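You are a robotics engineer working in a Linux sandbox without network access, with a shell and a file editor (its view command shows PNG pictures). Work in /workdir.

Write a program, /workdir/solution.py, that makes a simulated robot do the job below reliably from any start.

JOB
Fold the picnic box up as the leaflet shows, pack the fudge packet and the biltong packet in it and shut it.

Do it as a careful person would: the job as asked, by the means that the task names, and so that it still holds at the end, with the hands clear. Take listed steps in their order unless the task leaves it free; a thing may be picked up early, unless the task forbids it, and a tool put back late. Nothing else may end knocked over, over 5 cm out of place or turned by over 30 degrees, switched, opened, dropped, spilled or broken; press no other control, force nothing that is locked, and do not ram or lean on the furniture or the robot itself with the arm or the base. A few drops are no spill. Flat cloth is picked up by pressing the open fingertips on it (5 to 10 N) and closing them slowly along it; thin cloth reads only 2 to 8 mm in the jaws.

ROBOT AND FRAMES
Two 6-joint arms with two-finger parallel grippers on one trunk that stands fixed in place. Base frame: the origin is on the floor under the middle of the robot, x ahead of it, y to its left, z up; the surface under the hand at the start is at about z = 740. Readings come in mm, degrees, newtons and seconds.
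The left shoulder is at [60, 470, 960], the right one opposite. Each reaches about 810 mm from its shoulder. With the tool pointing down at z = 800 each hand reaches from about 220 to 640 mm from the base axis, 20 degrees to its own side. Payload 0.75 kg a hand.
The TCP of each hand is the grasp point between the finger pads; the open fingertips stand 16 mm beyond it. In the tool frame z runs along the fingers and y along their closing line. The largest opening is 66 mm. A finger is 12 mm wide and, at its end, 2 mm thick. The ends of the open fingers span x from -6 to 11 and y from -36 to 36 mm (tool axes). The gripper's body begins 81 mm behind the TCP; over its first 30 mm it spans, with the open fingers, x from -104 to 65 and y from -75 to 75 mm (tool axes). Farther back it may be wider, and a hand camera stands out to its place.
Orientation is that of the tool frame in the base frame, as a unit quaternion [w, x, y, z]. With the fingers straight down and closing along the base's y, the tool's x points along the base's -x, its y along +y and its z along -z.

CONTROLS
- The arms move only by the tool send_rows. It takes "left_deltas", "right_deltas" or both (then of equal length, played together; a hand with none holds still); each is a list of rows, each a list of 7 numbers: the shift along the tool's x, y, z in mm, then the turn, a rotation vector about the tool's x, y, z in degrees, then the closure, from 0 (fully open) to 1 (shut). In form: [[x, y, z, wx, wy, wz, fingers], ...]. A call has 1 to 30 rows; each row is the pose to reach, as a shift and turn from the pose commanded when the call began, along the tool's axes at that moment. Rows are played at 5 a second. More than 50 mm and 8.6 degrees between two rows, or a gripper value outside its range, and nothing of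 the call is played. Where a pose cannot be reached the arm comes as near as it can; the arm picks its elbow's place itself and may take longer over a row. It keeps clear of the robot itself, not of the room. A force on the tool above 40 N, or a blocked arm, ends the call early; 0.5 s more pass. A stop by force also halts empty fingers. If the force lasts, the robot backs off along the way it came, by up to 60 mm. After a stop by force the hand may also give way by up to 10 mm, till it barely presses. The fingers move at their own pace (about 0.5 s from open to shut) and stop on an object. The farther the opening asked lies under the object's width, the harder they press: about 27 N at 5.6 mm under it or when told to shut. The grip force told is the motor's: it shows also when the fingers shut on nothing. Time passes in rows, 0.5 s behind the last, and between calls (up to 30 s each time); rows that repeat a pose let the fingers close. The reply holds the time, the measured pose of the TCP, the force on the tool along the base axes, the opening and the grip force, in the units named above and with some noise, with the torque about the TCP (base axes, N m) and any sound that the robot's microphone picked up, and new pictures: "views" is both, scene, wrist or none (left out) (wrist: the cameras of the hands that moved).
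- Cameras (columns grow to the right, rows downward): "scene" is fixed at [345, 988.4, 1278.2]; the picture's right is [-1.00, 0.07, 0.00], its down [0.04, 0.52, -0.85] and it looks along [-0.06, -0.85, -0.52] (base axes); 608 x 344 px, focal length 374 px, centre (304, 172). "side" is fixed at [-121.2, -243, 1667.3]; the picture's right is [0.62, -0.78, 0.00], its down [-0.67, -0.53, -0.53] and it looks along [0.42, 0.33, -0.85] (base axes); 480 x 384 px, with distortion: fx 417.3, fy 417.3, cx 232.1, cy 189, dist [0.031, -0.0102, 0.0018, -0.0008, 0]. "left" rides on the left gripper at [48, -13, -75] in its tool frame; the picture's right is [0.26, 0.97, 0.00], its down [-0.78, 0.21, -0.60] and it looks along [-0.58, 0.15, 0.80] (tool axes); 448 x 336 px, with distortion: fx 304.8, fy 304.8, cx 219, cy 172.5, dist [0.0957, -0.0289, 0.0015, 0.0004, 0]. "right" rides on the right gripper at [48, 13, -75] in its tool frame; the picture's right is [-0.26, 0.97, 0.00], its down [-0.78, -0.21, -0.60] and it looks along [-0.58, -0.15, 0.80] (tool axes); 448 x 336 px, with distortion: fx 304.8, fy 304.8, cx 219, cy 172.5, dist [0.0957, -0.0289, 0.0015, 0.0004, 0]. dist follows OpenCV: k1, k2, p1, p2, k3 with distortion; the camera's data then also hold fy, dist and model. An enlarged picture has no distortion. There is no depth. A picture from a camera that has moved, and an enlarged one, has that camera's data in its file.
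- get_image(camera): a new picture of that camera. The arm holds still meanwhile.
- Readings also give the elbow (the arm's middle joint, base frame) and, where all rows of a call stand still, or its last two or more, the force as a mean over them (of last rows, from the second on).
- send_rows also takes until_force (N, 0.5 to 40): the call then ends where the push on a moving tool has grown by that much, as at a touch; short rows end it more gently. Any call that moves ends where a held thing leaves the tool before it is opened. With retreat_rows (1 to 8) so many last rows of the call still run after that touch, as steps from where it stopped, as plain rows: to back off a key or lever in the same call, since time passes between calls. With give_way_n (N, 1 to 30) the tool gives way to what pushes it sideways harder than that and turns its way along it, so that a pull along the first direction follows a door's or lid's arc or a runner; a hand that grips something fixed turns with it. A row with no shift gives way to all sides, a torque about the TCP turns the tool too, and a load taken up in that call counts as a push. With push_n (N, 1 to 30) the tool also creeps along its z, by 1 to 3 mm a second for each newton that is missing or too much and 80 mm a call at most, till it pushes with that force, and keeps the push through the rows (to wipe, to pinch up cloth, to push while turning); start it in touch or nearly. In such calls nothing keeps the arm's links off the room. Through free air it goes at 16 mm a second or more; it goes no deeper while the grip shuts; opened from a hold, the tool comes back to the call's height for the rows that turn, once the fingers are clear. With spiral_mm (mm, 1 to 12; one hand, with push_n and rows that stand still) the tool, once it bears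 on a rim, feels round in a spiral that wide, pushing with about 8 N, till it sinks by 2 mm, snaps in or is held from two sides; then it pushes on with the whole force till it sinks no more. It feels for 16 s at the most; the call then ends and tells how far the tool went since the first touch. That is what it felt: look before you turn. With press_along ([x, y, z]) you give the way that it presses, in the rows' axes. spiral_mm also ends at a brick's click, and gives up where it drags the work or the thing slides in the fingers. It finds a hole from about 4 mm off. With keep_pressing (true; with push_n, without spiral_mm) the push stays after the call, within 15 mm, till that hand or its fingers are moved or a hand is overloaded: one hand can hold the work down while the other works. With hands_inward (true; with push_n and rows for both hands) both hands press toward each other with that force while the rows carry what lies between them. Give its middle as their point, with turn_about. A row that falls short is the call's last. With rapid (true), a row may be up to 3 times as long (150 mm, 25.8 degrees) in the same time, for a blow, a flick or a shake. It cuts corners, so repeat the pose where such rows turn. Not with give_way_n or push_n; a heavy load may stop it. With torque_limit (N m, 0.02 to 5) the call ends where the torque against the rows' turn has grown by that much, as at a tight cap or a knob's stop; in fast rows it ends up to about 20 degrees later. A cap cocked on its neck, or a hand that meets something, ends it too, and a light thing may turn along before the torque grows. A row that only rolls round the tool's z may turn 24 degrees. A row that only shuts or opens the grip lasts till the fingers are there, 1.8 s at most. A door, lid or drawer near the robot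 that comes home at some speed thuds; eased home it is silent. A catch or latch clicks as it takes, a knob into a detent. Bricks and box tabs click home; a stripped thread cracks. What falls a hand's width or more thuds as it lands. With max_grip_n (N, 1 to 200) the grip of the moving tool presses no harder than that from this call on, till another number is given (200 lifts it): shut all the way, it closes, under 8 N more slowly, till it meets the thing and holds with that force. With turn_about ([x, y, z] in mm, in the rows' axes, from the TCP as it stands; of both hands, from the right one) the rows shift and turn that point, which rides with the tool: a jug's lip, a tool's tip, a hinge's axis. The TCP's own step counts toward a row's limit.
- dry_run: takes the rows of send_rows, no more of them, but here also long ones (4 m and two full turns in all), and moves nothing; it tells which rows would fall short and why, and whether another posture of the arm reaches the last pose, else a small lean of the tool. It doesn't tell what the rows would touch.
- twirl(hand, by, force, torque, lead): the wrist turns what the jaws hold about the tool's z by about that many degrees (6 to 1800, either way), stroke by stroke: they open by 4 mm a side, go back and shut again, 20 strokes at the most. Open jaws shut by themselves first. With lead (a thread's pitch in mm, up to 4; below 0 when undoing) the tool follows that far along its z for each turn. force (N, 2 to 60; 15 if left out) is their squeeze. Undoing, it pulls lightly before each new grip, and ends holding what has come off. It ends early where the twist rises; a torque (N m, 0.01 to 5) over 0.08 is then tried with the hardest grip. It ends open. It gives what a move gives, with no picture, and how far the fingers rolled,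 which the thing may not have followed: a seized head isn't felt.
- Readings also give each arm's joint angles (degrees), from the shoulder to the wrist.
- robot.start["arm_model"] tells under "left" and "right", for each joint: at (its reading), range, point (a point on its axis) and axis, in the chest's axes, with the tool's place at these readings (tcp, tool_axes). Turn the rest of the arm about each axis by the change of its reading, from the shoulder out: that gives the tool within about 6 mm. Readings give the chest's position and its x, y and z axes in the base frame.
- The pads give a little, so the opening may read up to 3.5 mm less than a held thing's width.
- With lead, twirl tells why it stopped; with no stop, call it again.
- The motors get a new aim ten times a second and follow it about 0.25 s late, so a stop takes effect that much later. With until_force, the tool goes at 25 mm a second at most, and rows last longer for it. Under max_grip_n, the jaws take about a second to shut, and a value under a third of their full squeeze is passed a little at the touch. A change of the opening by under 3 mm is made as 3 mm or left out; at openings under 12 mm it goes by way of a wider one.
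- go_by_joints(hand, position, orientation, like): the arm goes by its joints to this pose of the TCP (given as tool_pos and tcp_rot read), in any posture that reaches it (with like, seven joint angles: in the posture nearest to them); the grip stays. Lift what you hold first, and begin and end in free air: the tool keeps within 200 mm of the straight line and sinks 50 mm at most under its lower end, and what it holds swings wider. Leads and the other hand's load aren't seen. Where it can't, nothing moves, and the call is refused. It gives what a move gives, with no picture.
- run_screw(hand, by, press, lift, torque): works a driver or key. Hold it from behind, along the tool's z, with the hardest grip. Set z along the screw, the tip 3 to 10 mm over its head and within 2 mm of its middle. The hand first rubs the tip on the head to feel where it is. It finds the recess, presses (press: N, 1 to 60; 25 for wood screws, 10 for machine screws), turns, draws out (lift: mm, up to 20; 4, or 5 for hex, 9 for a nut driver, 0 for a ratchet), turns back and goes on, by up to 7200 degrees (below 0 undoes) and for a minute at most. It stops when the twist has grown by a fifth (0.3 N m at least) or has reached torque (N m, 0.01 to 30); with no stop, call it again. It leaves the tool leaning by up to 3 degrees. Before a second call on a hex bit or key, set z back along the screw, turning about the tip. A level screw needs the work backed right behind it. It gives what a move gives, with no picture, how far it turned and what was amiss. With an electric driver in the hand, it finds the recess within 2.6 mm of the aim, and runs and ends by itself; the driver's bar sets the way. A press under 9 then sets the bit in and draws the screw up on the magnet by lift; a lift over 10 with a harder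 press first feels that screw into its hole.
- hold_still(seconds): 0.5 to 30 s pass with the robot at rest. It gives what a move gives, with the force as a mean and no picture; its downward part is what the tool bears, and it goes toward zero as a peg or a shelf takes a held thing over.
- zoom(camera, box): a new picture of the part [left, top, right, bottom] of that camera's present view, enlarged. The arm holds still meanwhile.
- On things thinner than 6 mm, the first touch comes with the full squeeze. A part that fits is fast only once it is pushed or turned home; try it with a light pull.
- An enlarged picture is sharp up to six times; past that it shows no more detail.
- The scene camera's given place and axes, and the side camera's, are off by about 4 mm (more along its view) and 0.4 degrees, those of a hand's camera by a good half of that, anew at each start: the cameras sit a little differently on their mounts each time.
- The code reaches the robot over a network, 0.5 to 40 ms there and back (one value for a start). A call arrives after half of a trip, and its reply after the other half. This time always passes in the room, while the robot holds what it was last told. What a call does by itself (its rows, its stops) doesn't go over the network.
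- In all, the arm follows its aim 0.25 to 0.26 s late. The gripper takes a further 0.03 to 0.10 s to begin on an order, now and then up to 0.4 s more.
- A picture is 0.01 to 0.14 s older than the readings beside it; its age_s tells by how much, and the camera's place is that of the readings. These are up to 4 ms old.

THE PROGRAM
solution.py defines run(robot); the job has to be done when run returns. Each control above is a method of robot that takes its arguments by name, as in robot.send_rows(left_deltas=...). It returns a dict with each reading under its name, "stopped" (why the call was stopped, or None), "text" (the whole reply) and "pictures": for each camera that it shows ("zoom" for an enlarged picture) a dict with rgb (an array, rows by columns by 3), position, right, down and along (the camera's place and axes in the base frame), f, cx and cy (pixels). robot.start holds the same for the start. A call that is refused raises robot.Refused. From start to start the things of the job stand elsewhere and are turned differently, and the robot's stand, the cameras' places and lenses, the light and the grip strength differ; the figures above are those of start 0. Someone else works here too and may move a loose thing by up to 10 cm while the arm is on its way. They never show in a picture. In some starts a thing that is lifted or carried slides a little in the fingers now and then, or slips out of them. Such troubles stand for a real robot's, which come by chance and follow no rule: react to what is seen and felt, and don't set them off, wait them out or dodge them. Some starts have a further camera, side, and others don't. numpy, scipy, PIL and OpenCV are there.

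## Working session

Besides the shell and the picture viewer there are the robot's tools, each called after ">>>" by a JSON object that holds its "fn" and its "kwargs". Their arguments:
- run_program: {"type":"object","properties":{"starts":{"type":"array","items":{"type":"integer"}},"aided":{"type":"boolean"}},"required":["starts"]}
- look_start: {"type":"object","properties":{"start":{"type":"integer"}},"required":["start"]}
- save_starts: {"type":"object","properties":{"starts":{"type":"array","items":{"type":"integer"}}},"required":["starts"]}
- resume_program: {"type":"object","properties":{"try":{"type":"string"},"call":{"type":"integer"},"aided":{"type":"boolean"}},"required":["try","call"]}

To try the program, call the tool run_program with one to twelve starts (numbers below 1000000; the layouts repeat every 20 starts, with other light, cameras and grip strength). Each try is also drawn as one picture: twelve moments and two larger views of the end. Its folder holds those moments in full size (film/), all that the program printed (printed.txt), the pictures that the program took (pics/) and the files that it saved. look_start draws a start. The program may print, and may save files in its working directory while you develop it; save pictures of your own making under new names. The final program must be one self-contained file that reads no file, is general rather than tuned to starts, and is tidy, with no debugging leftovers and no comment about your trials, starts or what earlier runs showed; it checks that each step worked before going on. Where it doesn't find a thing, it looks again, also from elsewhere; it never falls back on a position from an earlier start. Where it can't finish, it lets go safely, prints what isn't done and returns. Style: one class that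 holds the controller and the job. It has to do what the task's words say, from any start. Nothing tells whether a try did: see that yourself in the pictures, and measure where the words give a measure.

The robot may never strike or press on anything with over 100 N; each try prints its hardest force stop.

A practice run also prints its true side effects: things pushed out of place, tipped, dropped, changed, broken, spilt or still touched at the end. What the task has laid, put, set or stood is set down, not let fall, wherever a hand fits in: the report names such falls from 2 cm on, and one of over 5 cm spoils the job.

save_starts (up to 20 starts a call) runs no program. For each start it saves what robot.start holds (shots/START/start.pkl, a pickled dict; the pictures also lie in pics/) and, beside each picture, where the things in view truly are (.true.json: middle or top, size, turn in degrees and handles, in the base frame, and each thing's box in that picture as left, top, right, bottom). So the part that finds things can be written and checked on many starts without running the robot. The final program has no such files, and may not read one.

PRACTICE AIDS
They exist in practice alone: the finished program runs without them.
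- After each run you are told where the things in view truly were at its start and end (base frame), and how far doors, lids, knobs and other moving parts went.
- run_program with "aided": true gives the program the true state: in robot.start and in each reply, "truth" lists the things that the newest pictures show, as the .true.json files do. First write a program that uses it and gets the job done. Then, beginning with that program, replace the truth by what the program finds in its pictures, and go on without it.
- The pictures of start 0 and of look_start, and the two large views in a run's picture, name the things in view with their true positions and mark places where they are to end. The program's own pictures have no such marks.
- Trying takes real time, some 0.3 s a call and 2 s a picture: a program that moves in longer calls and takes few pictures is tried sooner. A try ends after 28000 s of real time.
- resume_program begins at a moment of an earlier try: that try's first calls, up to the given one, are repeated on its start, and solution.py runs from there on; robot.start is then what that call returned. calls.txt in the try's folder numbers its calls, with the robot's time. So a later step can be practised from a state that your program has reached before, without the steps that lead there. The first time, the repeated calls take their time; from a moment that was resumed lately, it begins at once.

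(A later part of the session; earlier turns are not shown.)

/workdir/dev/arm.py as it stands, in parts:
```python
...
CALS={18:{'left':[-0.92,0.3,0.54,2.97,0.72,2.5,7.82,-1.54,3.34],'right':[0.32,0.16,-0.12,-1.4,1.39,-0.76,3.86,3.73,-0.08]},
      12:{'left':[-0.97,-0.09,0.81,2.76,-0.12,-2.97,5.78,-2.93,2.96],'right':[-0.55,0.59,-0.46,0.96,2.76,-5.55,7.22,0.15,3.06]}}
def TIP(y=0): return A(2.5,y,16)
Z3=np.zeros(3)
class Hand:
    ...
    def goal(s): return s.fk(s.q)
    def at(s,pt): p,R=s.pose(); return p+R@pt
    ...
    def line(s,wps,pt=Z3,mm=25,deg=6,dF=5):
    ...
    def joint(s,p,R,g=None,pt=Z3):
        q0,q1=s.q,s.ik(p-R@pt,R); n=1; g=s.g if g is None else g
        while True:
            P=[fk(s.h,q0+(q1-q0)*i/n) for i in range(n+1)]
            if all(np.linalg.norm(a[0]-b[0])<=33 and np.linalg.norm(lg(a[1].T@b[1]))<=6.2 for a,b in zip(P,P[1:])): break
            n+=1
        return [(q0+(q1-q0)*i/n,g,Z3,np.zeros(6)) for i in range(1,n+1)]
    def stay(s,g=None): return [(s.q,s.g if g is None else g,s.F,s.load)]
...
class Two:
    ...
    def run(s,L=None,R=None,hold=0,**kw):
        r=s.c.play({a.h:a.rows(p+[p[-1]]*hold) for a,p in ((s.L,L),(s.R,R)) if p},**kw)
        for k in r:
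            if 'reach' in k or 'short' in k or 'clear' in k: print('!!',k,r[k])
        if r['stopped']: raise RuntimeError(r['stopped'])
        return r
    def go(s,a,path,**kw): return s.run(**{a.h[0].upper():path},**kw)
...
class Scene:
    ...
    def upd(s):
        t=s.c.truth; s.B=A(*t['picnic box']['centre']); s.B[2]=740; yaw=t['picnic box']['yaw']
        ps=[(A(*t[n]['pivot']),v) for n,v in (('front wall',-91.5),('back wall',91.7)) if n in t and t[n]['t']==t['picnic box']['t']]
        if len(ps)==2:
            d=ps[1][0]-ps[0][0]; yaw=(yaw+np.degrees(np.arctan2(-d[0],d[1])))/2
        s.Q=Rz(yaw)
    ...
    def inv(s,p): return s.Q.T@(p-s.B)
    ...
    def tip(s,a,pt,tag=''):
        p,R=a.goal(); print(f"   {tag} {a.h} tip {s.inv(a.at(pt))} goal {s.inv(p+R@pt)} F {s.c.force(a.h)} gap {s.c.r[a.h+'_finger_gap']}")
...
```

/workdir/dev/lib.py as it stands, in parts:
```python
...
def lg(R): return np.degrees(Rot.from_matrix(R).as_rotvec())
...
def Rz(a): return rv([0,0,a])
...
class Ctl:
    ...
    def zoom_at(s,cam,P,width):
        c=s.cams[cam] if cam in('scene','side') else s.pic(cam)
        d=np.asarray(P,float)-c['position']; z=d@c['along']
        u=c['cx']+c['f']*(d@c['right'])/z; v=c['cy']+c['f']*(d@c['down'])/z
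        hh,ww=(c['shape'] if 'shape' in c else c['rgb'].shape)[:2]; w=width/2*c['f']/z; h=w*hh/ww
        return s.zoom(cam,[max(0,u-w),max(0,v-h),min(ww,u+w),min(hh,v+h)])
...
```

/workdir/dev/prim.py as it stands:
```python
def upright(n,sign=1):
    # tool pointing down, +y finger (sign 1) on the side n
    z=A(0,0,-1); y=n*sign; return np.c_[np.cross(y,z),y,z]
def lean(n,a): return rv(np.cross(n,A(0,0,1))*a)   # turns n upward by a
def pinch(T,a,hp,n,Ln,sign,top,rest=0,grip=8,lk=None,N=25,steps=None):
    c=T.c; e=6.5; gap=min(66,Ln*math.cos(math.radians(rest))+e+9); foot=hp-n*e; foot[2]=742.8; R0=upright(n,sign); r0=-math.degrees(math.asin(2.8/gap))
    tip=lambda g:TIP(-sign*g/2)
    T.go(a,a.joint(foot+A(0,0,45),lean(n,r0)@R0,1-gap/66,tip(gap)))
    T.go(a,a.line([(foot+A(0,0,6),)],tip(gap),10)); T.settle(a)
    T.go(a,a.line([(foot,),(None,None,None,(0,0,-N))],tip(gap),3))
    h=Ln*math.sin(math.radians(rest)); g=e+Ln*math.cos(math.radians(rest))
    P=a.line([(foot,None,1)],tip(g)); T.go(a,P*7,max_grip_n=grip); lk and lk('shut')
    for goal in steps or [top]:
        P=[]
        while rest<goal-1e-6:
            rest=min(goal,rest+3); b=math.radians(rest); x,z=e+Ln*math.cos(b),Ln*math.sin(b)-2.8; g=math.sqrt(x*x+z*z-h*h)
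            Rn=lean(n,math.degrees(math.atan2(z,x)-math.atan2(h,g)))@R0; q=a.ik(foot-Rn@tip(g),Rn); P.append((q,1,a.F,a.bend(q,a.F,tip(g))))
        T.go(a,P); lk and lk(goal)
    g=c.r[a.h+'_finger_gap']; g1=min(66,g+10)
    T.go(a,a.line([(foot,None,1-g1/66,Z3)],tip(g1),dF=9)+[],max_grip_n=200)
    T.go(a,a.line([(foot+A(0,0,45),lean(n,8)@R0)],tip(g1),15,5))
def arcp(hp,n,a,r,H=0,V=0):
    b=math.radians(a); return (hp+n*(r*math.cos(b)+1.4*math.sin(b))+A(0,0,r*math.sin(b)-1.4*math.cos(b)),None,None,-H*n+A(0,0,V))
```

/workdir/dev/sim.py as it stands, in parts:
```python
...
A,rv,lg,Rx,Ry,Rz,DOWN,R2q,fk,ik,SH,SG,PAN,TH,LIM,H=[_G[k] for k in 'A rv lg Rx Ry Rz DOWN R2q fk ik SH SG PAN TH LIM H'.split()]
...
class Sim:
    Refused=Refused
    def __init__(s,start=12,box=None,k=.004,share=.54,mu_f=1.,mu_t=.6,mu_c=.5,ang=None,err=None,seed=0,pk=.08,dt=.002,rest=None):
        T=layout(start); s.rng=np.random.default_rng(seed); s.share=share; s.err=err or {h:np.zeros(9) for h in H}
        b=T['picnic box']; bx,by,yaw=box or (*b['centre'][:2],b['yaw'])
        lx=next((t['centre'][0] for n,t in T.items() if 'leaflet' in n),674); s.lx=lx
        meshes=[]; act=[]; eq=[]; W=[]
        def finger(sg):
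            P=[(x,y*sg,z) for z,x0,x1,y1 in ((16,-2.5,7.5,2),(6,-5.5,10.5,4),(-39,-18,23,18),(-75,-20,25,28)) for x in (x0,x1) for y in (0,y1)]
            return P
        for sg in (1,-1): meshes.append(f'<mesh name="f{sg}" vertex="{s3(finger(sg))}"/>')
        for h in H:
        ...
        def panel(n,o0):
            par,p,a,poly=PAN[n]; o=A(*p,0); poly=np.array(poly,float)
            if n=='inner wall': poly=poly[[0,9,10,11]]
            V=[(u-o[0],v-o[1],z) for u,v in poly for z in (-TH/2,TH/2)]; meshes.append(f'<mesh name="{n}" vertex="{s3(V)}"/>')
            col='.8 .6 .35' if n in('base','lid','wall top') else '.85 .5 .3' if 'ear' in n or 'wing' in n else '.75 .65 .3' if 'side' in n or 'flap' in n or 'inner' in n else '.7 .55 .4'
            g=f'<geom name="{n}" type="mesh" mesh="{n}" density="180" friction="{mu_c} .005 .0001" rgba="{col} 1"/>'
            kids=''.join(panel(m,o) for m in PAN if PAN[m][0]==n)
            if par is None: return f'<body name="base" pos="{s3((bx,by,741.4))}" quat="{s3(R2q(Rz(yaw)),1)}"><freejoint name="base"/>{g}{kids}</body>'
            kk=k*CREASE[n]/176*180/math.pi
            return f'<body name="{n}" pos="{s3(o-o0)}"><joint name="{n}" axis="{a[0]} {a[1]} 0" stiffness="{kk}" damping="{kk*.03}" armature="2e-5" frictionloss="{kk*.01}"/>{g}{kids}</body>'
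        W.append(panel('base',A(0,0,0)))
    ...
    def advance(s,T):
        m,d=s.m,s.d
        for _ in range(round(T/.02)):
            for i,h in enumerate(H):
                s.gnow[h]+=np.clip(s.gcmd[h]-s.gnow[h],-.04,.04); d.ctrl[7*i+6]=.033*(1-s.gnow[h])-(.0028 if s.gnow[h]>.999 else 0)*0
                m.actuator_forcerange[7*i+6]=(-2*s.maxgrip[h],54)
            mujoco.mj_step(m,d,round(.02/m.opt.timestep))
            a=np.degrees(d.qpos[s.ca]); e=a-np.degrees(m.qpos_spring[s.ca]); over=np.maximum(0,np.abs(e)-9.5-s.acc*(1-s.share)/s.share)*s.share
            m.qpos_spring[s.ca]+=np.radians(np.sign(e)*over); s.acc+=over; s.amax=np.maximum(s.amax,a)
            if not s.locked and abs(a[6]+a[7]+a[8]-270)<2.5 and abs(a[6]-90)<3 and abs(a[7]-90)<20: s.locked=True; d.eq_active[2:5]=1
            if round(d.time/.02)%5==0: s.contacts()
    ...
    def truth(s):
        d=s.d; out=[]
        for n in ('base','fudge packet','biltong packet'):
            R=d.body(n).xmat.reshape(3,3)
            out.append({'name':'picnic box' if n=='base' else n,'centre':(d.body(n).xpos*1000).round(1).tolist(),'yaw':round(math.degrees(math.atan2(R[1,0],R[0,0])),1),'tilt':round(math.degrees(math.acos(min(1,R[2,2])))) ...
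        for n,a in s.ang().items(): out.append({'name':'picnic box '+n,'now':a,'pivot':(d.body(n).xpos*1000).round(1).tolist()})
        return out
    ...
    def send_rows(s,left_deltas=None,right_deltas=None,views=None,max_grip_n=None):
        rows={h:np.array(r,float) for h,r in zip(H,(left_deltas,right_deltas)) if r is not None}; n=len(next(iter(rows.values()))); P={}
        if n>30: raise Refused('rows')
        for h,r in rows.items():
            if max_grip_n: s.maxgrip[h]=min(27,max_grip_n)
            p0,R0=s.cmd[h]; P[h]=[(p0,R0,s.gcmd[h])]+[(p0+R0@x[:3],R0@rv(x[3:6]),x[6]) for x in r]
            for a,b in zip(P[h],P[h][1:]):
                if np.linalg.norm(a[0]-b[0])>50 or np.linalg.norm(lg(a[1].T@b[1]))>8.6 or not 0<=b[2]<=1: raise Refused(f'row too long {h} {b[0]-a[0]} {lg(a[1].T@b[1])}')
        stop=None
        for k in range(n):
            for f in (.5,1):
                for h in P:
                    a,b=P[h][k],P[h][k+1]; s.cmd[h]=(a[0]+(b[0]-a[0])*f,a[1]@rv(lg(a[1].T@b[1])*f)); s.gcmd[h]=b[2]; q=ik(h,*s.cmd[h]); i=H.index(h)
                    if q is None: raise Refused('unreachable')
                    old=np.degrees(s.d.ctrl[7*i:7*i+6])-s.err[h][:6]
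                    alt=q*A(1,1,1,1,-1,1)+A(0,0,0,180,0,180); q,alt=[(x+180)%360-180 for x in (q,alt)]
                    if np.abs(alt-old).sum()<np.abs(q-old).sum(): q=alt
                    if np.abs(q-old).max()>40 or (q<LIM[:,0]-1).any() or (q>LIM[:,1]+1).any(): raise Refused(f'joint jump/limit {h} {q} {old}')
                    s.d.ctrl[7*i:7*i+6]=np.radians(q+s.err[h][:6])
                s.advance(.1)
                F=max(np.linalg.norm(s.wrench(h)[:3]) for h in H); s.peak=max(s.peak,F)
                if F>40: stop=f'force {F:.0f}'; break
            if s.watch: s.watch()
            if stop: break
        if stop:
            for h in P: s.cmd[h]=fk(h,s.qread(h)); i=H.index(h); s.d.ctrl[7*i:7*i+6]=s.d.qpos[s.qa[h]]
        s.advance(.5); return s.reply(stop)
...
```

```bash
cd /workdir; sed -i 's/if F>40: stop/if F>52: stop/' dev/sim.py; python3 - <<'EOF'
s=open('dev/prim.py').read()
s=s.replace("N=25","N=22").replace("g1=min(66,g+10)","g1=min(66,g+5)").replace("T.go(a,a.line([(foot,None,1-g1/66,Z3)],tip(g1),dF=9)+[],max_grip_n=200)","T.go(a,a.line([(foot,None,1-g1/66)],tip(g1))*2,max_grip_n=200); T.go(a,a.line([(foot,None,None,Z3),(foot+A(0,0,8),)],tip(g1),dF=9))")
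open('dev/prim.py','w').write(s)
EOF
dev/loc 12 dev/prim.py dev/e15.py 2>&1 | cut -c1-170 | grep -v "^      " | tail -n +4 | grep -v ^drag; dev/mk dev/arm.py dev/prim.py dev/e15.py
```

```text
  File "/workdir/dev/sim.py", line 134, in send_rows
    if np.abs(q-old).max()>40 or (q<LIM[:,0]-1).any() or (q>LIM[:,1]+1).any(): raise Refused(f'joint jump/limit {h} {q} {old}')
sim.Refused: joint jump/limit right [57.1 71.1 44.8 39.8 43.3 23.6] [57.1 70.7 44.6 40.  43.1 23.6]
[6] shut t=9.4 {} [375.1, 124.0, 741.4] 8.0 0
[8] 15 t=10.9 {'right side': 14.6} [375.0, 124.0, 741.4] 8.0 0
[10] 30 t=12.4 {'right side': 28.3} [374.8, 124.1, 741.4] 8.1 0
[12] 45 t=13.9 {'right side': 39.0} [373.1, 124.2, 741.4] 8.1 0
[16] off t=18.0 {'right side': 16.4} [372.4, 124.1, 741.4] 8.1 0
[21] edge t=25.0 {'right side': 21.0, 'left side': 0.6} [372.3, 124.1, 741.3] 8.2 0
[23] 65 t=27.1 {'right side': 69.1, 'left side': 0.7} [372.1, 124.1, 741.3] 8.2 0
[25] 90 t=28.0 {'right side': 94.2, 'left side': 0.6} [372.1, 124.1, 741.3] 8.2 0
[27] 110 t=28.9 {'right side': 107.3, 'left side': 0.6} [372.0, 124.1, 741.3] 8.2 0
[29] 132 t=29.8 {'right side': 132.8, 'left side': 0.8, 'right back ear': -1.9, 'right front ear': -1.7} [371.9, 124.1, 741.3] 8.2 0
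[31] back 90 t=31.1 {'right side': 84.3, 'left side': 0.8} [371.9, 124.1, 741.3] 8.3 0
[33] released t=33.2 {'right side': 66.4, 'left side': 0.9} [371.9, 124.2, 741.3] 8.3 0
[42] dragged t=41.2 {'right side': 66.4} [361.6, 100.2, 741.4] 7.5 0
[47] shut t=50.0 {'right side': 66.4} [361.6, 100.8, 741.4] 7.6 0
[49] 20 t=51.9 {'right side': 66.4, 'lid flap': 18.3} [361.7, 100.5, 741.4] 7.6 0
[51] 45 t=54.2 {'right side': 66.4, 'lid flap': 38.7} [362.0, 100.1, 741.4] 7.6 0
[55] off t=58.1 {'right side': 66.4, 'lid flap': 15.8} [362.5, 98.8, 741.4] 7.6 0
13.0s real, 62s sim, peak 37 {}
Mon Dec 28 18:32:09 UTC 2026
```

>>> {"fn": "run_program", "kwargs": {"starts": [12], "aided": true}}

```text
start 12: the program ran to its end; ended at 104 s after 95 calls; force stops 0; side effects: picnic is still touched; picture: runs/027_start12/film.png
truly, at the start (base frame, mm): picnic box middle [375.0, 124.0, 741.0], turned 8.0 degrees; fudge packet middle [304.0, -193.0, 751.0], turned -94.0 degrees; picnic box inside top [375.0, 126.0, 743.0], turned 8.0 degrees; biltong packet middle [424.0, -258.0, 751.0], turned 177.0 degrees; picnic box left side middle [263.0, 109.0, 741.0], turned to 0.0 degrees (shut 90.0, open 0.0); picnic box front wall middle [391.0, 7.0, 741.0], turned to -0.0 degrees (shut 90.0, open 0.0); picnic box left front ear middle [279.0, -7.0, 741.0], turned to -0.0 degrees (shut 90.0, open 0.0); picnic box wall top middle [395.0, -22.0, 741.0], turned to -0.0 degrees (shut 90.0, open 0.0); picnic box inner wall middle [399.0, -52.0, 741.0], turned to -0.0 degrees (shut 90.0, open 0.0); picnic box right side middle [487.0, 140.0, 741.0], turned to 0.0 degrees (shut 90.0, open 0.0); picnic box back wall middle [359.0, 242.0, 741.0], turned to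 -0.0 degrees (shut 90.0, open 0.0); picnic box right front ear middle [503.0, 23.0, 741.0], turned to -0.0 degrees (shut 90.0, open 0.0); picnic box left back ear middle [247.0, 225.0, 741.0], turned to 0.0 degrees (shut 90.0, open 0.0); picnic box right back ear middle [471.0, 256.0, 741.0], turned to 0.0 degrees (shut 90.0, open 0.0); picnic box lid middle [344.0, 354.0, 741.0], turned to 0.0 degrees (shut 90.0, open 0.0); soap mould leaflet middle [676.0, -126.0, 873.0], turned 90.0 degrees
truly, at the end (base frame, mm): picnic box middle [367.0, 91.0, 741.0], turned 7.0 degrees; fudge packet middle [304.0, -193.0, 751.0], turned -94.0 degrees; picnic box inside top [367.0, 93.0, 743.0], turned 7.0 degrees; biltong packet middle [424.0, -258.0, 751.0], turned 177.0 degrees; picnic box lid flap middle [327.0, 424.0, 754.0], turned to 35.7 degrees (shut 90.0, open 0.0); picnic box back wall middle [353.0, 209.0, 741.0], turned to 0.0 degrees (shut 90.0, open 0.0); picnic box right side middle [463.0, 103.0, 766.0], turned to 67.6 degrees (shut 90.0, open 0.0); picnic box lid middle [339.0, 321.0, 742.0], turned to -0.0 degrees (shut 90.0, open 0.0); picnic box right back ear middle [449.0, 219.0, 766.0], turned to -1.2 degrees (shut 90.0, open 0.0); picnic box left side middle [254.0, 78.0, 742.0], turned to 0.1 degrees (shut 90.0, open 0.0); picnic box left back ear middle [241.0, 194.0, 742.0], turned to 0.1 degrees (shut 90.0, open 0.0); picnic box left lid wing middle [237.0, 312.0, 742.0], turned to 0.1 degrees (shut 90.0, open 0.0); picnic box right lid wing middle [441.0, 337.0, 742.0], turned to 0.1 degrees (shut 90.0, open 0.0); picnic box front wall middle [381.0, -26.0, 742.0], turned to 0.0 degrees (shut 90.0, open 0.0); picnic box right front ear middle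 [477.0, -14.0, 766.0], turned to -1.3 degrees (shut 90.0, open 0.0); picnic box wall top middle [384.0, -56.0, 742.0], turned to -0.0 degrees (shut 90.0, open 0.0)
truly, parts that move: picnic box left side turns from 90 (shut) to 0 (open) degrees: 0 at the start, 0 to 0.1 on the way, 0.1 at the end; picnic box front wall turns from 90 (shut) to 0 (open) degrees: -0 at the start, -0 to 0.1 on the way, 0 at the end; picnic box left front ear turns from 90 (shut) to 0 (open) degrees: -0 at the start, -0 to -0 on the way, 0 at the end; picnic box wall top turns from 90 (shut) to 0 (open) degrees: -0 at the start, -0 to -0 on the way, -0 at the end; picnic box inner wall turns from 90 (shut) to 0 (open) degrees: -0 at the start, -0 to -0 on the way, -0 at the end; picnic box right side turns from 90 (shut) to 0 (open) degrees: 0 at the start, 0 to 135.2 on the way, 67.6 at the end; picnic box back wall turns from 90 (shut) to 0 (open) degrees: -0 at the start, -0 to 0.1 on the way, 0 at the end; picnic box right front ear turns from 90 (shut) to 0 (open) degrees: -0 at the start, -1.3 to -0 on the way, -1.3 at the end
```

```bash
cd /workdir; dev/show 6 0.44 | cut -c1-190
```

```text
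[8] shut t=10.9 {} [375.0, 124.0, 741.0] 8.0 0
      gap 56.8 gf 6.0 tips [139.7  54.5   1.8] [82.9 54.5  3.5] F [ 1.   0.6 13.6]
[10] 15 t=12.5 {'right side': 1.2} [376.0, 124.0, 741.0] 8.0 0
      gap 41.6 gf 0.0 tips [124.6  54.4  11. ] [83.6 54.6  3.7] F [ 0.6 -1.7 15.4]
[12] 30 t=14.1 {'right side': 1.2} [380.0, 125.0, 741.0] 8.0 0
      gap 16.7 gf 0.1 tips [103.2  54.8  10.4] [87.8 54.9  3.9] F [-1.7 -1.2 11.6]
[14] 45 t=15.7 {'right side': 1.2} [385.0, 127.0, 741.0] 9.0 0
      gap 0.0 gf 11.4 tips [93.9 60.6  3.7] [93.9 60.6  3.7] F [-0.2  0.7  8.3]
[18] off t=20.3 {'right side': 1.2} [375.0, 122.0, 741.0] 8.0 0
      gap 5.9 gf 0.1 tips [85.7 57.4 49. ] [79.8 57.4 48.2] F [-3.6  2.5  1.2]
[26] shut t=29.3 {'right side': 1.6} [375.0, 122.0, 741.0] 8.0 0
      gap 60.7 gf 5.9 tips [140.   64.2   1.4] [79.4 64.1  3.5] F [ 3.2 -1.6 15.1]
[28] 30 t=32.3 {'right side': 29.7} [375.0, 122.0, 741.0] 8.0 0
      gap 58.3 gf 6.7 tips [132.9  64.6  26.9] [79.3 64.   4. ] F [ 3.7 -2.8 13.5]
[30] 45 t=34.0 {'right side': 9.6} [376.0, 122.0, 741.0] 8.0 0
      gap 35.4 gf 0.1 tips [109.   64.4  24.8] [80.4 64.3  4. ] F [-3.9  0.4 15.8]
[34] off t=38.0 {'right side': 9.6} [377.0, 122.0, 741.0] 8.0 0
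      gap 40.9 gf 0.2 tips [120.3  66.6  54.8] [79.8 66.5 48.9] F [-3.4  1.4  0.8]
[39] edge t=46.1 {'right side': 14.2} [377.0, 124.0, 741.0] 8.0 0
      gap 57.2 gf 3.6 tips [139.9  65.   10. ] [82.7 64.5 10.1] F [10.1 -0.6 -1.7]
[41] 65 t=48.5 {'right side': 65.8} [377.0, 124.0, 741.0] 8.0 0
      gap 56.8 gf 2.4 tips [111.2  64.9  46.3] [54.5 65.  46.7] F [ 8.5 -0.8 -0.3]
[43] 90 t=49.4 {'right side': 95.3} [377.0, 124.0, 741.0] 8.0 0
      gap 56.5 gf 1.9 tips [85.2 65.1 51.3] [28.7 65.2 51.7] F [ 8.  -1.  -1.6]
[45] 110 t=50.4 {'right side': 113.8} [377.0, 124.0, 741.0] 8.0 0
      gap 56.3 gf 1.6 tips [71.6 63.8 43.2] [15.3 63.9 43.4] F [ 7.1 -1.7  0. ]
[47] 132 t=51.3 {'right side': 135.2, 'right front ear': -1.2, 'right back ear': -1.2} [377.0, 124.0, 741.0] 8.0 0
      gap 56.5 gf 2.4 tips [57.2 63.6 34.4] [ 0.8 63.9 34.6] F [ 7.5 -0.6  3.1]
[49] back 90 t=52.7 {'right side': 89.8, 'right front ear': -1.3, 'right back ear': -1.3} [377.0, 123.0, 741.0] 8.0 0
      gap 56.1 gf 0.6 tips [90.1 66.9 43.4] [34.  66.9 43.1] F [-2.6  1.6  1.6]
[51] released t=54.8 {'right side': 68.1, 'right front ear': -1.3, 'right back ear': -1.3} [377.0, 123.0, 741.0] 8.0 0
      gap 55.9 gf 0.1 tips [135.1  67.1  99.7] [79.2 66.9 99.7] F [ 0.1 -0.2 -1.6]
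drag 10 [-2.4 -4.4 -0.6] [ 7.8 12.4 20.4]
drag 20 [ -5.2 -11.7  -0.9] [ 5.2 11.  19.7]
drag 30 [ -7.1 -16.7  -0.6] [ 6.7 11.1 19.1]
drag 45 [-11.4 -26.   -0.7] [ 7.1 11.7 19.9]
drag 60 [-14.8 -33.5  -0.4] [ 6.2 10.4 20. ]
[60] dragged t=63.5 {'right side': 67.6, 'right front ear': -1.3, 'right back ear': -1.2} [363.0, 91.0, 742.0] 7.0 0
      gap 55.9 gf 0.0 tips [135.1  64.6 102.7] [ 79.2  64.7 102.5] F [ 1.  -1.  -1.9]
[67] shut t=73.7 {'right side': 67.6, 'right front ear': -1.3, 'right back ear': -1.2} [362.0, 91.0, 742.0] 7.0 0
      gap 48.4 gf 5.1 tips [  0.1 361.2   1.1] [  0.4 312.9   3.6] F [-3.6  4.5 27.7]
[69] 20 t=75.6 {'right side': 67.6, 'right front ear': -1.3, 'right back ear': -1.2, 'lid flap': 19.1} [362.0, 91.0, 742.0] 7.0 0
      gap 47.5 gf 6.6 tips [  0.  358.8  15.7] [  0.4 312.8   3.9] F [-6.   2.3 26.5]
[71] 45 t=78.0 {'right side': 67.6, 'right front ear': -1.3, 'right back ear': -1.2, 'lid flap': 43.5} [363.0, 91.0, 742.0] 7.0 0
      gap 46.0 gf 4.8 tips [  0.1 349.4  31.8] [  0.3 312.5   4.3] F [-12.3   4.7  32.6]
[75] off t=82.0 {'right side': 67.6, 'right front ear': -1.3, 'right back ear': -1.2, 'lid flap': 16.6} [366.0, 89.0, 742.0] 7.0 0
      gap 50.8 gf 0.0 tips [  6.5 362.8  58.1] [  7.  312.5  51. ] F [ 2.3 -1.1 -1.9]
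[79] edge t=87.8 {'right side': 67.6, 'right front ear': -1.3, 'right back ear': -1.2, 'lid flap': 16.9} [367.0, 92.0, 741.0] 7.0 0
      gap 57.9 gf 5.8 tips [  0.6 361.4   5.3] [  1.6 303.5   5.3] F [-4.4 11.2  5.1]
[81] 90 t=90.1 {'right side': 67.6, 'right front ear': -1.3, 'right back ear': -1.2, 'lid': 0.6, 'lid flap': 92.9} [367.0, 91.0, 741.0] 7.0 0
      gap 56.3 gf 1.3 tips [  1.4 317.5  39.5] [  1.3 261.2  40.2] F [-1.7  4.  -1.2]
[83] 177 t=91.8 {'right side': 67.6, 'right front ear': -1.3, 'right back ear': -1.2, 'lid flap': 172.0} [367.0, 91.0, 741.0] 7.0 0
      gap 56.1 gf 0.9 tips [  0.8 285.    8.3] [  0.8 228.9   8.5] F [-5.9  0.8 24.2]
[85] hard t=92.8 {'right side': 67.6, 'right front ear': -1.3, 'right back ear': -1.2, 'lid flap': 172.0} [367.0, 91.0, 741.0] 7.0 0
      gap 55.9 gf 0.0 tips [  0.9 284.9   8.1] [  1.  229.    8.3] F [-3.4  0.4 30.7]
[87] released t=96.2 {'right side': 67.6, 'right front ear': -1.3, 'right back ear': -1.2, 'lid flap': 95.1} [367.0, 91.0, 741.0] 7.0 0
      gap 55.9 gf 0.0 tips [  3.2 353.3  33.3] [  3.7 297.4  33.4] F [ 2.7 -0.9 -2.4]
[89] rev 50 t=98.1 {'right side': 67.6, 'right front ear': -1.3, 'right back ear': -1.2, 'lid flap': 42.7} [367.0, 91.0, 741.0] 7.0 0
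      gap 56.1 gf 0.4 tips [  1.9 395.6  23.9] [  2.5 339.5  23.9] F [ 2.  -1.2  1.7]
[91] released t=99.5 {'right side': 67.6, 'right front ear': -1.3, 'right back ear': -1.2, 'lid flap': 73.7} [367.0, 91.0, 741.0] 7.0 0
      gap 55.9 gf 0.1 tips [  1.  359.2  29.2] [  1.2 303.3  29.3] F [-3.   0.7  0.5]
[93] rev 10 t=102.2 {'right side': 67.6, 'right front ear': -1.3, 'right back ear': -1.2, 'lid flap': 3.5} [367.0, 91.0, 741.0] 7.0 0
      gap 55.9 gf 0.1 tips [  1.4 404.9   5.2] [  2.1 349.    5.5] F [ 1.  -0.2  2.2]
[95] released t=104.0 {'right side': 67.6, 'right front ear': -1.3, 'right back ear': -1.2, 'lid flap': 35.7} [367.0, 91.0, 741.0] 7.0 0
      gap 55.9 gf 0.1 tips [ -0.5 359.8  28.5] [ -0.3 303.9  28.6] F [-2.3  0.8  1.9]
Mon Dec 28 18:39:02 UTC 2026
```

```bash
cd /workdir; python3 - <<'EOF'
s=open('dev/sim.py').read()
s=s.replace("k=.004,share=.54,mu_f=1.,mu_t=.6,mu_c=.5","k=.003,share=.54,mu_f=1.,mu_t=.35,mu_c=.5")
s=s.replace('''frictionloss="{kk*.01}"/>''','''frictionloss="{kk*.01}" range="-3 3.002" solreflimit=".005 1"/>''')
old=s[s.index("            a=np.degrees(d.qpos[s.ca]); e="):s.index("            if not s.locked")]
new='''            a=np.degrees(d.qpos[s.ca]); r=np.degrees(m.qpos_spring[s.ca]); b=np.abs(a); t=np.sign(a)*(np.maximum(0,b-9.5)*s.share+np.maximum(0,b-140)*s.bonus)
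            r=np.where((a>0)&(t>np.maximum(r,0)),t,np.where((a<0)&(t<np.minimum(r,0)),t,r)); r=np.where(r>0,np.minimum(r,np.maximum(a+31,0)),r)
            m.qpos_spring[s.ca]=np.radians(r); s.amax=np.maximum(s.amax,a)
'''
s=s.replace(old,new).replace("dt=.002,rest=None):","dt=.002,rest=None,bonus=.15):").replace("s.share=share;","s.share=share; s.bonus=bonus;")
open('dev/sim.py','w').write(s)
EOF
cat > dev/st1.py <<'EOF'
def sd(a): return math.sin(math.radians(a))
def cd(a): return math.cos(math.radians(a))
class X:
    def __init__(s,c,cal):
        s.c=c; s.T=Two(c,cal); s.L,s.R=s.T.L,s.T.R; s.S=Scene(c,s.T)
    def W(s,*p): return s.S.W(*p)
    def look(s,tag,at=(0,0,40),w=400,cam='scene'): s.S.look(tag,cam,at,w); s.S.upd()
    def ang(s,n): return s.c.truth[n]['now']
    def go(s,a,wps,pt=Z3,mm=25,deg=6,dF=5,**kw): return s.T.go(a,a.line(wps,pt,mm,deg,dF),**kw)
    def hop(s,a,p,R,g,pt,z=830):
        p0,R0=a.goal(); p0=p0+R0@pt
        if p0[2]<z-3: s.go(a,[(A(p0[0],p0[1],z),None,None,Z3)],pt,dF=99)
        s.T.go(a,a.joint(A(p[0],p[1],max(z,p[2])),R,g,pt))
        if p[2]<z: s.go(a,[(p,)],pt,20)
    def hold(s,a,u,v,R,N=25,z=830):
        t=TIP(); s.hop(a,s.W(u,v,14),s.S.Q@R,1,t,z); s.go(a,[(s.W(u,v,2.8),),(None,None,None,(0,0,-N))],t,5)
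    def free(s,a,z=830):
        t=TIP(); s.go(a,[(None,None,None,Z3)],t,dF=10); p,R=a.goal(); p=p+R@t; s.go(a,[(A(p[0],p[1],z),)],t)
    def park(s,a):
        k=1 if a.h=='left' else -1; s.free(a); s.T.go(a,a.joint(A(330,k*290+60,900),Rx(-k*10)@DOWN,None))
    def raise_(s,a,name,hp,n,Ln,sign,rest,G=50,roll=5,H=6,first=24):
        # leaves the finger engaged with the panel at about 60 degrees
        o=TIP(sign*G/2); R=lean(n,-roll)@upright(n,sign)@np.eye(3); R=lean(n,-roll)@upright(n,sign); tab=A(0,0,-1.4)
        s.hop(a,hp+n*(Ln+8)+A(0,0,8),R,1-G/66,o)
        for k in range(6):
            r=rest(); e=Ln*cd(r)+1.4*sd(r); h=min(Ln*sd(r),8); z=Ln*sd(r)-h
            s.go(a,[(hp+n*(Ln+8)+A(0,0,z+3),),(hp+n*(Ln+6)+tab+A(0,0,z),None,None,(0,0,-3 if z==0 else 0))],o,4)
            s.go(a,[(hp+n*e+tab+A(0,0,z),),(None,None,None,-H*n+A(0,0,-1))],o,3,dF=2)
            def edge(b): p=arcp(hp,n,b,Ln,H); p[0][2]-=h; return p
            top=first if r<4 else 60
            s.go(a,[edge(b) for b in np.linspace(r+2,top,int((top-r)/5)+1)],o)
            off=(a.at(o)-a.goal()[0]-a.goal()[1]@o)@n; gf=s.c.r[a.h+'_grasp_force']; print(f'   {name} try {k} from {r} to {top}: off {off:.1f} gf {gf}')
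            if top==60 and off>-8: return o,h
            s.go(a,[(None,None,None,Z3),(hp+n*(Ln+8)+A(0,0,Ln*sd(top)),)],o,8,dF=3); s.look('lift',s.S.inv(hp),260)
        raise RuntimeError('no lift')
    def side(s,k):
        name='right side' if k>0 else 'left side'; L,R=s.L,s.R; Q=s.S.Q
        s.hold(R,-45*k,-5,Rx(32)@DOWN); hp=s.W(86.5*k,35,1.4); n=Q@A(k,0,0)
        o,h=s.raise_(L,name,hp,n,53.2,-k,lambda:s.ang(name))
        s.go(L,[arcp(hp,n,*x) for x in ((72,45,5),(85,42,4),(100,40,4),(115,40,4,-2),(131,40,4,-4))],o); s.look('over',(60*k,0,40),300)
        s.go(L,[(hp+n*-10+A(0,0,40),None,None,Z3),(hp+n*35+A(0,0,40),),(hp+n*35+A(0,0,85),)],o,14); s.free(R); s.look(name)
    def ear(s,a,ku,kv,sign,flat=True):
        name=f"{'right' if ku>0 else 'left'} {'back' if kv>0 else 'front'} ear"; Q=s.S.Q; b=s.ang('right side' if ku>0 else 'left side')
        R=upright(Q@A(ku,0,0),sign); P=lambda u,v,z:s.W(u*ku,v*kv,z); i=lambda g:TIP(-sign*g/2)
        wall=86.5+50*cd(b)
        s.hop(a,P(wall+16,126,26),R,1,i(0))
        s.go(a,[(P(88,128,26),),(P(64,116,26),)],i(0),10); s.look('half',(70*ku,90*kv,30),260)
        s.go(a,[(P(64,116,26),None,1)],i(0))
        path=[]
        for u,v,g in ((58,110,22),(53,100,44),(50,90,66),(48,78,66),(48,66,66),(50,54,66)):
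            q=a.ik(P(u,v,26)-R@i(g),R); path.append((q,1-g/66,Z3,np.zeros(6)))
        s.T.go(a,path); s.look('round',(70*ku,90*kv,30),260)
        s.T.go(a,a.line([(P(86,54,26),None,.5)],i(0))+a.stay(.75)+a.stay(1)*4 if False else [(a.ik(P(86,54,26)-R@i(0),R),g,Z3,np.zeros(6)) for g in (.2,.4,.6,.8,1,1,1)]); s.look('flat',(70*ku,90*kv,30),260); print('   gap',s.c.r[a.h+'_finger_gap'],s.c.r[a.h+'_grasp_force'])
        s.T.go(a,a.stay(.5)+a.stay(.2)); s.go(a,[(P(86,54,90),)],i(0),16); s.look(name)
EOF
cat > dev/e16.py <<'EOF'
def main(c,robot):
    x=X(c,CALS[12]); L,R=x.L,x.R
    x.side(1); x.side(-1)
    x.hold(R,0,-30,Rx(32)@DOWN,18)
    x.ear(L,1,1,-1); x.ear(L,-1,1,1)
    x.free(R); x.park(R); x.hold(L,0,30,Rx(-25)@DOWN,18)
    x.ear(R,1,-1,1); x.ear(R,-1,-1,-1)
EOF
dev/loc "12,box=(350,85,3)" dev/prim.py dev/st1.py dev/e16.py 2>&1 | cut -c1-250
```

```text
Traceback (most recent call last):
  File "<string>", line 3, in main
  File "<string>", line 39, in side
  File "<string>", line 35, in raise_
RuntimeError: no lift
   right side try 0 from 0.2 to 24: off -1.4 gf 2.3
[10] lift t=16.8 {'right side': 8.4, 'left side': 1.0} [349.8, 85.1, 741.3] 3.0 0
   right side try 1 from 8.4 to 60: off -6.0 gf 1.4
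[15] over t=24.8 {'right side': 132.8, 'left side': 1.0, 'right back ear': -2.1, 'right front ear': -2.0} [349.4, 85.0, 741.3] 3.0 0
[19] right side t=29.7 {'right side': 66.4} [349.4, 85.0, 741.4] 3.0 0
   left side try 0 from 0.3 to 24: off -1.4 gf 2.8
[29] lift t=43.6 {'right side': 66.4, 'left side': 8.0} [349.8, 85.0, 741.3] 3.0 0
   left side try 1 from 8.0 to 60: off -10.0 gf 1.2
[34] lift t=52.0 {'right side': 66.4, 'left side': 32.0} [350.3, 85.0, 741.3] 3.0 0
   left side try 2 from 32.0 to 60: off -10.2 gf 1.1
[39] lift t=60.0 {'right side': 66.4, 'left side': 32.0} [350.6, 85.0, 741.3] 3.1 0
   left side try 3 from 32.0 to 60: off -10.2 gf 1.1
[44] lift t=68.0 {'right side': 66.4, 'left side': 32.0} [350.9, 85.0, 741.3] 3.1 0
   left side try 4 from 32.0 to 60: off -10.2 gf 1.1
[49] lift t=76.0 {'right side': 66.4, 'left side': 32.0} [351.2, 85.0, 741.3] 3.1 0
   left side try 5 from 32.0 to 60: off -10.3 gf 1.1
[54] lift t=84.0 {'right side': 66.4, 'left side': 32.0} [351.4, 85.0, 741.3] 3.1 0
15.5s real, 84s sim, peak 31 {'left rail|right rail': 26.8, 'left finger1|shelf': 7.8}
```

```bash
cd /workdir; cat > dev/e17.py <<'EOF'
def main(c,robot):
    T=Two(c,CALS[12]); L,R=T.L,T.R
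    def dry(**hs):
        args={}
        for h,P in hs.items():
            p0,R0=c.cmd[h]; args[h+'_deltas']=[[float(x) for x in (*(R0.T@(q-p0)),*lg(R0.T@Rr),g)] for q,Rr,g in P]
        return robot.dry_run(**args)
    n=A(-1,0,0)
    Rl=upright(n,1); T.run(L.joint(A(330,150,900),Rl,0))
    for roll,g,z in ((0,0,757),(0,.25,757),(0,1,757),(10,.25,757),(0,1,790),(0,1,820)):
        Rr=lean(n,-roll)@Rl; xs=np.arange(300,150,-5.)
        r=dry(left=[(A(x,150,z),Rr,g) for x in xs]); print(roll,g,z,{k:v for k,v in r.items() if k not in('pictures','truth','text')},r['text'][:600])
    Rl=upright(A(1,0,0),-1); T.run(L.joint(A(380,200,800),Rl,.25),R.joint(A(330,-100,800),Rx(32)@DOWN,1))
    ys=np.arange(-100,200,10.)
    r=dry(right=[(A(330,y,800),Rx(40)@DOWN,1) for y in ys[:23]]); print('arms',r['text'][:600])
    T.run(L.joint(A(380,120,800),Rl,.25))
    r=dry(right=[(A(380,y,800),Rx(32)@DOWN,1) for y in ys[:23]]); print('arms',r['text'][:600])
    T.run(L.joint(A(350,400,900),DOWN,0)); c.zoom_at('scene',A(350,400,960),330)
    T.run(L.joint(A(350,400,900),Rz(-90)@DOWN,0)); c.zoom_at('scene',A(350,400,960),330)
    T.run(L.joint(A(350,400,900),Rz(-90)@DOWN,1)); c.zoom_at('scene',A(350,400,960),330)
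    for y,z in ((330,830),(200,900)):
        T.run(L.joint(A(250,y,z),Rz(20)@DOWN,0),views='wrist')
EOF
dev/mk dev/arm.py dev/prim.py dev/e17.py
```

```text
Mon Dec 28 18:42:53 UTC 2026
```

>>> {"fn": "run_program", "kwargs": {"starts": [12], "aided": true}}

```text
start 12: the program ran to its end; ended at 23 s after 19 calls; force stops 0; side effects: none; picture: runs/028_start12/film.png
truly, at the start (base frame, mm): picnic box middle [375.0, 124.0, 741.0], turned 8.0 degrees; fudge packet middle [304.0, -193.0, 751.0], turned -94.0 degrees; picnic box inside top [375.0, 126.0, 743.0], turned 8.0 degrees; biltong packet middle [424.0, -258.0, 751.0], turned 177.0 degrees; picnic box left side middle [263.0, 109.0, 741.0], turned to 0.0 degrees (shut 90.0, open 0.0); picnic box front wall middle [391.0, 7.0, 741.0], turned to -0.0 degrees (shut 90.0, open 0.0); picnic box left front ear middle [279.0, -7.0, 741.0], turned to -0.0 degrees (shut 90.0, open 0.0); picnic box wall top middle [395.0, -22.0, 741.0], turned to -0.0 degrees (shut 90.0, open 0.0); picnic box inner wall middle [399.0, -52.0, 741.0], turned to -0.0 degrees (shut 90.0, open 0.0); picnic box right side middle [487.0, 140.0, 741.0], turned to 0.0 degrees (shut 90.0, open 0.0); picnic box back wall middle [359.0, 242.0, 741.0], turned to -0.0 degrees (shut 90.0, open 0.0); picnic box right front ear middle [503.0, 23.0, 741.0], turned to -0.0 degrees (shut 90.0, open 0.0); picnic box left back ear middle [247.0, 225.0, 741.0], turned to 0.0 degrees (shut 90.0, open 0.0); picnic box right back ear middle [471.0, 256.0, 741.0], turned to 0.0 degrees (shut 90.0, open 0.0); picnic box lid middle [344.0, 354.0, 741.0], turned to 0.0 degrees (shut 90.0, open 0.0); soap mould leaflet middle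 [676.0, -126.0, 873.0], turned 90.0 degrees
truly, at the end (base frame, mm): picnic box middle [375.0, 124.0, 741.0], turned 8.0 degrees; fudge packet middle [304.0, -193.0, 751.0], turned -94.0 degrees; picnic box inside top [375.0, 126.0, 743.0], turned 8.0 degrees; biltong packet middle [424.0, -258.0, 751.0], turned 177.0 degrees; picnic box inner wall middle [399.0, -52.0, 741.0], turned to -0.0 degrees (shut 90.0, open 0.0); picnic box wall top middle [395.0, -22.0, 741.0], turned to -0.0 degrees (shut 90.0, open 0.0); picnic box left front ear middle [279.0, -7.0, 741.0], turned to -0.0 degrees (shut 90.0, open 0.0); picnic box front wall middle [391.0, 7.0, 741.0], turned to -0.0 degrees (shut 90.0, open 0.0); picnic box left back ear middle [247.0, 225.0, 741.0], turned to 0.0 degrees (shut 90.0, open 0.0); picnic box left side middle [263.0, 109.0, 741.0], turned to 0.0 degrees (shut 90.0, open 0.0); picnic box back wall middle [359.0, 242.0, 741.0], turned to -0.0 degrees (shut 90.0, open 0.0); picnic box left lid wing middle [242.0, 343.0, 741.0], turned to 0.0 degrees (shut 90.0, open 0.0); picnic box right front ear middle [503.0, 23.0, 741.0], turned to -0.0 degrees (shut 90.0, open 0.0); picnic box lid middle [344.0, 354.0, 741.0], turned to 0.0 degrees (shut 90.0, open 0.0); picnic box right back ear middle [471.0, 256.0, 741.0], turned to 0.0 degrees (shut 90.0, open 0.0); picnic box right side middle [487.0, 140.0, 741.0], turned to 0.0 degrees (shut 90.0, open 0.0)
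truly, parts that move: picnic box left side turns from 90 (shut) to 0 (open) degrees: 0 at the start, 0 to 0 on the way, 0 at the end; picnic box front wall turns from 90 (shut) to 0 (open) degrees: -0 at the start, -0 to -0 on the way, -0 at the end; picnic box left front ear turns from 90 (shut) to 0 (open) degrees: -0 at the start, -0 to -0 on the way, -0 at the end; picnic box wall top turns from 90 (shut) to 0 (open) degrees: -0 at the start, -0 to -0 on the way, -0 at the end; picnic box inner wall turns from 90 (shut) to 0 (open) degrees: -0 at the start, -0 to -0 on the way, -0 at the end; picnic box right side turns from 90 (shut) to 0 (open) degrees: 0 at the start, 0 to 0 on the way, 0 at the end; picnic box back wall turns from 90 (shut) to 0 (open) degrees: -0 at the start, -0 to -0 on the way, -0 at the end; picnic box right front ear turns from 90 (shut) to 0 (open) degrees: -0 at the start, -0 to -0 on the way, -0 at the end
```

```bash
cd /workdir; dev/show 3 1 | cut -c1-700
```

```text
0 0 757 {'stopped': None, 'left hand would fall short': "row 15, 16, 17, 18, 19, 20, 21, 22, 23, 24, 25, 26, 27, 28, 29, 30 (row 15: the arm would meet the robot's body; short by 5.0 mm and 0.0 degrees; no clear posture reaches the last pose from here)"} left hand would fall short: row 15, 16, 17, 18, 19, 20, 21, 22, 23, 24, 25, 26, 27, 28, 29, 30 (row 15: the arm would meet the robot's body; short by 5.0 mm and 0.0 degrees; no clear posture reaches the last pose from here)
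0 0.25 757 {'stopped': None, 'left hand would fall short': "row 15, 16, 17, 18, 19, 20, 21, 22, 23, 24, 25, 26, 27, 28, 29, 30 (row 15: the arm would meet the robot's body; short by 5.0 mm and 0.0 degrees; no clear posture reaches the last pose from here)"} left hand would fall short: row 15, 16, 17, 18, 19, 20, 21, 22, 23, 24, 25, 26, 27, 28, 29, 30 (row 15: the arm would meet the robot's body; short by 5.0 mm and 0.0 degrees; no clear posture reaches the last pose from here)
0 1 757 {'stopped': None, 'left hand would fall short': "row 15, 16, 17, 18, 19, 20, 21, 22, 23, 24, 25, 26, 27, 28, 29, 30 (row 15: the arm would meet the robot's body; short by 5.0 mm and 0.0 degrees; no clear posture reaches the last pose from here)"} left hand would fall short: row 15, 16, 17, 18, 19, 20, 21, 22, 23, 24, 25, 26, 27, 28, 29, 30 (row 15: the arm would meet the robot's body; short by 5.0 mm and 0.0 degrees; no clear posture reaches the last pose from here)
10 0.25 757 {'stopped': None, 'left hand would fall short': "row 9, 10, 11, 12, 13, 14, 15, 16, 17, 18, 19, 20, 21, 22, 23, 24, 25, 26, 27, 28, 29, 30 (row 9: the arm would meet the robot's body; short by 4.0 mm and 0.0 degrees; no clear posture reaches the last pose from here)"} left hand would fall short: row 9, 10, 11, 12, 13, 14, 15, 16, 17, 18, 19, 20, 21, 22, 23, 24, 25, 26, 27, 28, 29, 30 (row 9: the arm would meet the robot's body; short by 4.0 mm and 0.0 degrees; no clear posture reaches the last pose from here)
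0 1 790 {'stopped': None, 'left hand would fall short': "row 16, 17, 18, 19, 20, 21, 22, 23, 24, 25, 26, 27, 28, 29, 30 (row 16: the arm would meet the robot's body; short by 7.0 mm and 0.0 degrees; no clear posture reaches the last pose from here)"} left hand would fall short: row 16, 17, 18, 19, 20, 21, 22, 23, 24, 25, 26, 27, 28, 29, 30 (row 16: the arm would meet the robot's body; short by 7.0 mm and 0.0 degrees; no clear posture reaches the last pose from here)
0 1 820 {'stopped': None, 'left hand would fall short': "row 18, 19, 20, 21, 22, 23, 24, 25, 26, 27, 28, 29, 30 (row 18: the arm would meet the robot's body; short by 4.0 mm and 0.0 degrees; no clear posture reaches the last pose from here)"} left hand would fall short: row 18, 19, 20, 21, 22, 23, 24, 25, 26, 27, 28, 29, 30 (row 18: the arm would meet the robot's body; short by 4.0 mm and 0.0 degrees; no clear posture reaches the last pose from here)
arms every row is in reach
arms right hand would fall short: row 21, 22, 23 (row 21: the arm would meet the other arm; short by 13.0 mm and 0.0 degrees; no clear posture reaches the last pose from here; it does with the tool turned by [15.0, 0.0, 0.0] degrees about the base axes)
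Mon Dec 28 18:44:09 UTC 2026
```

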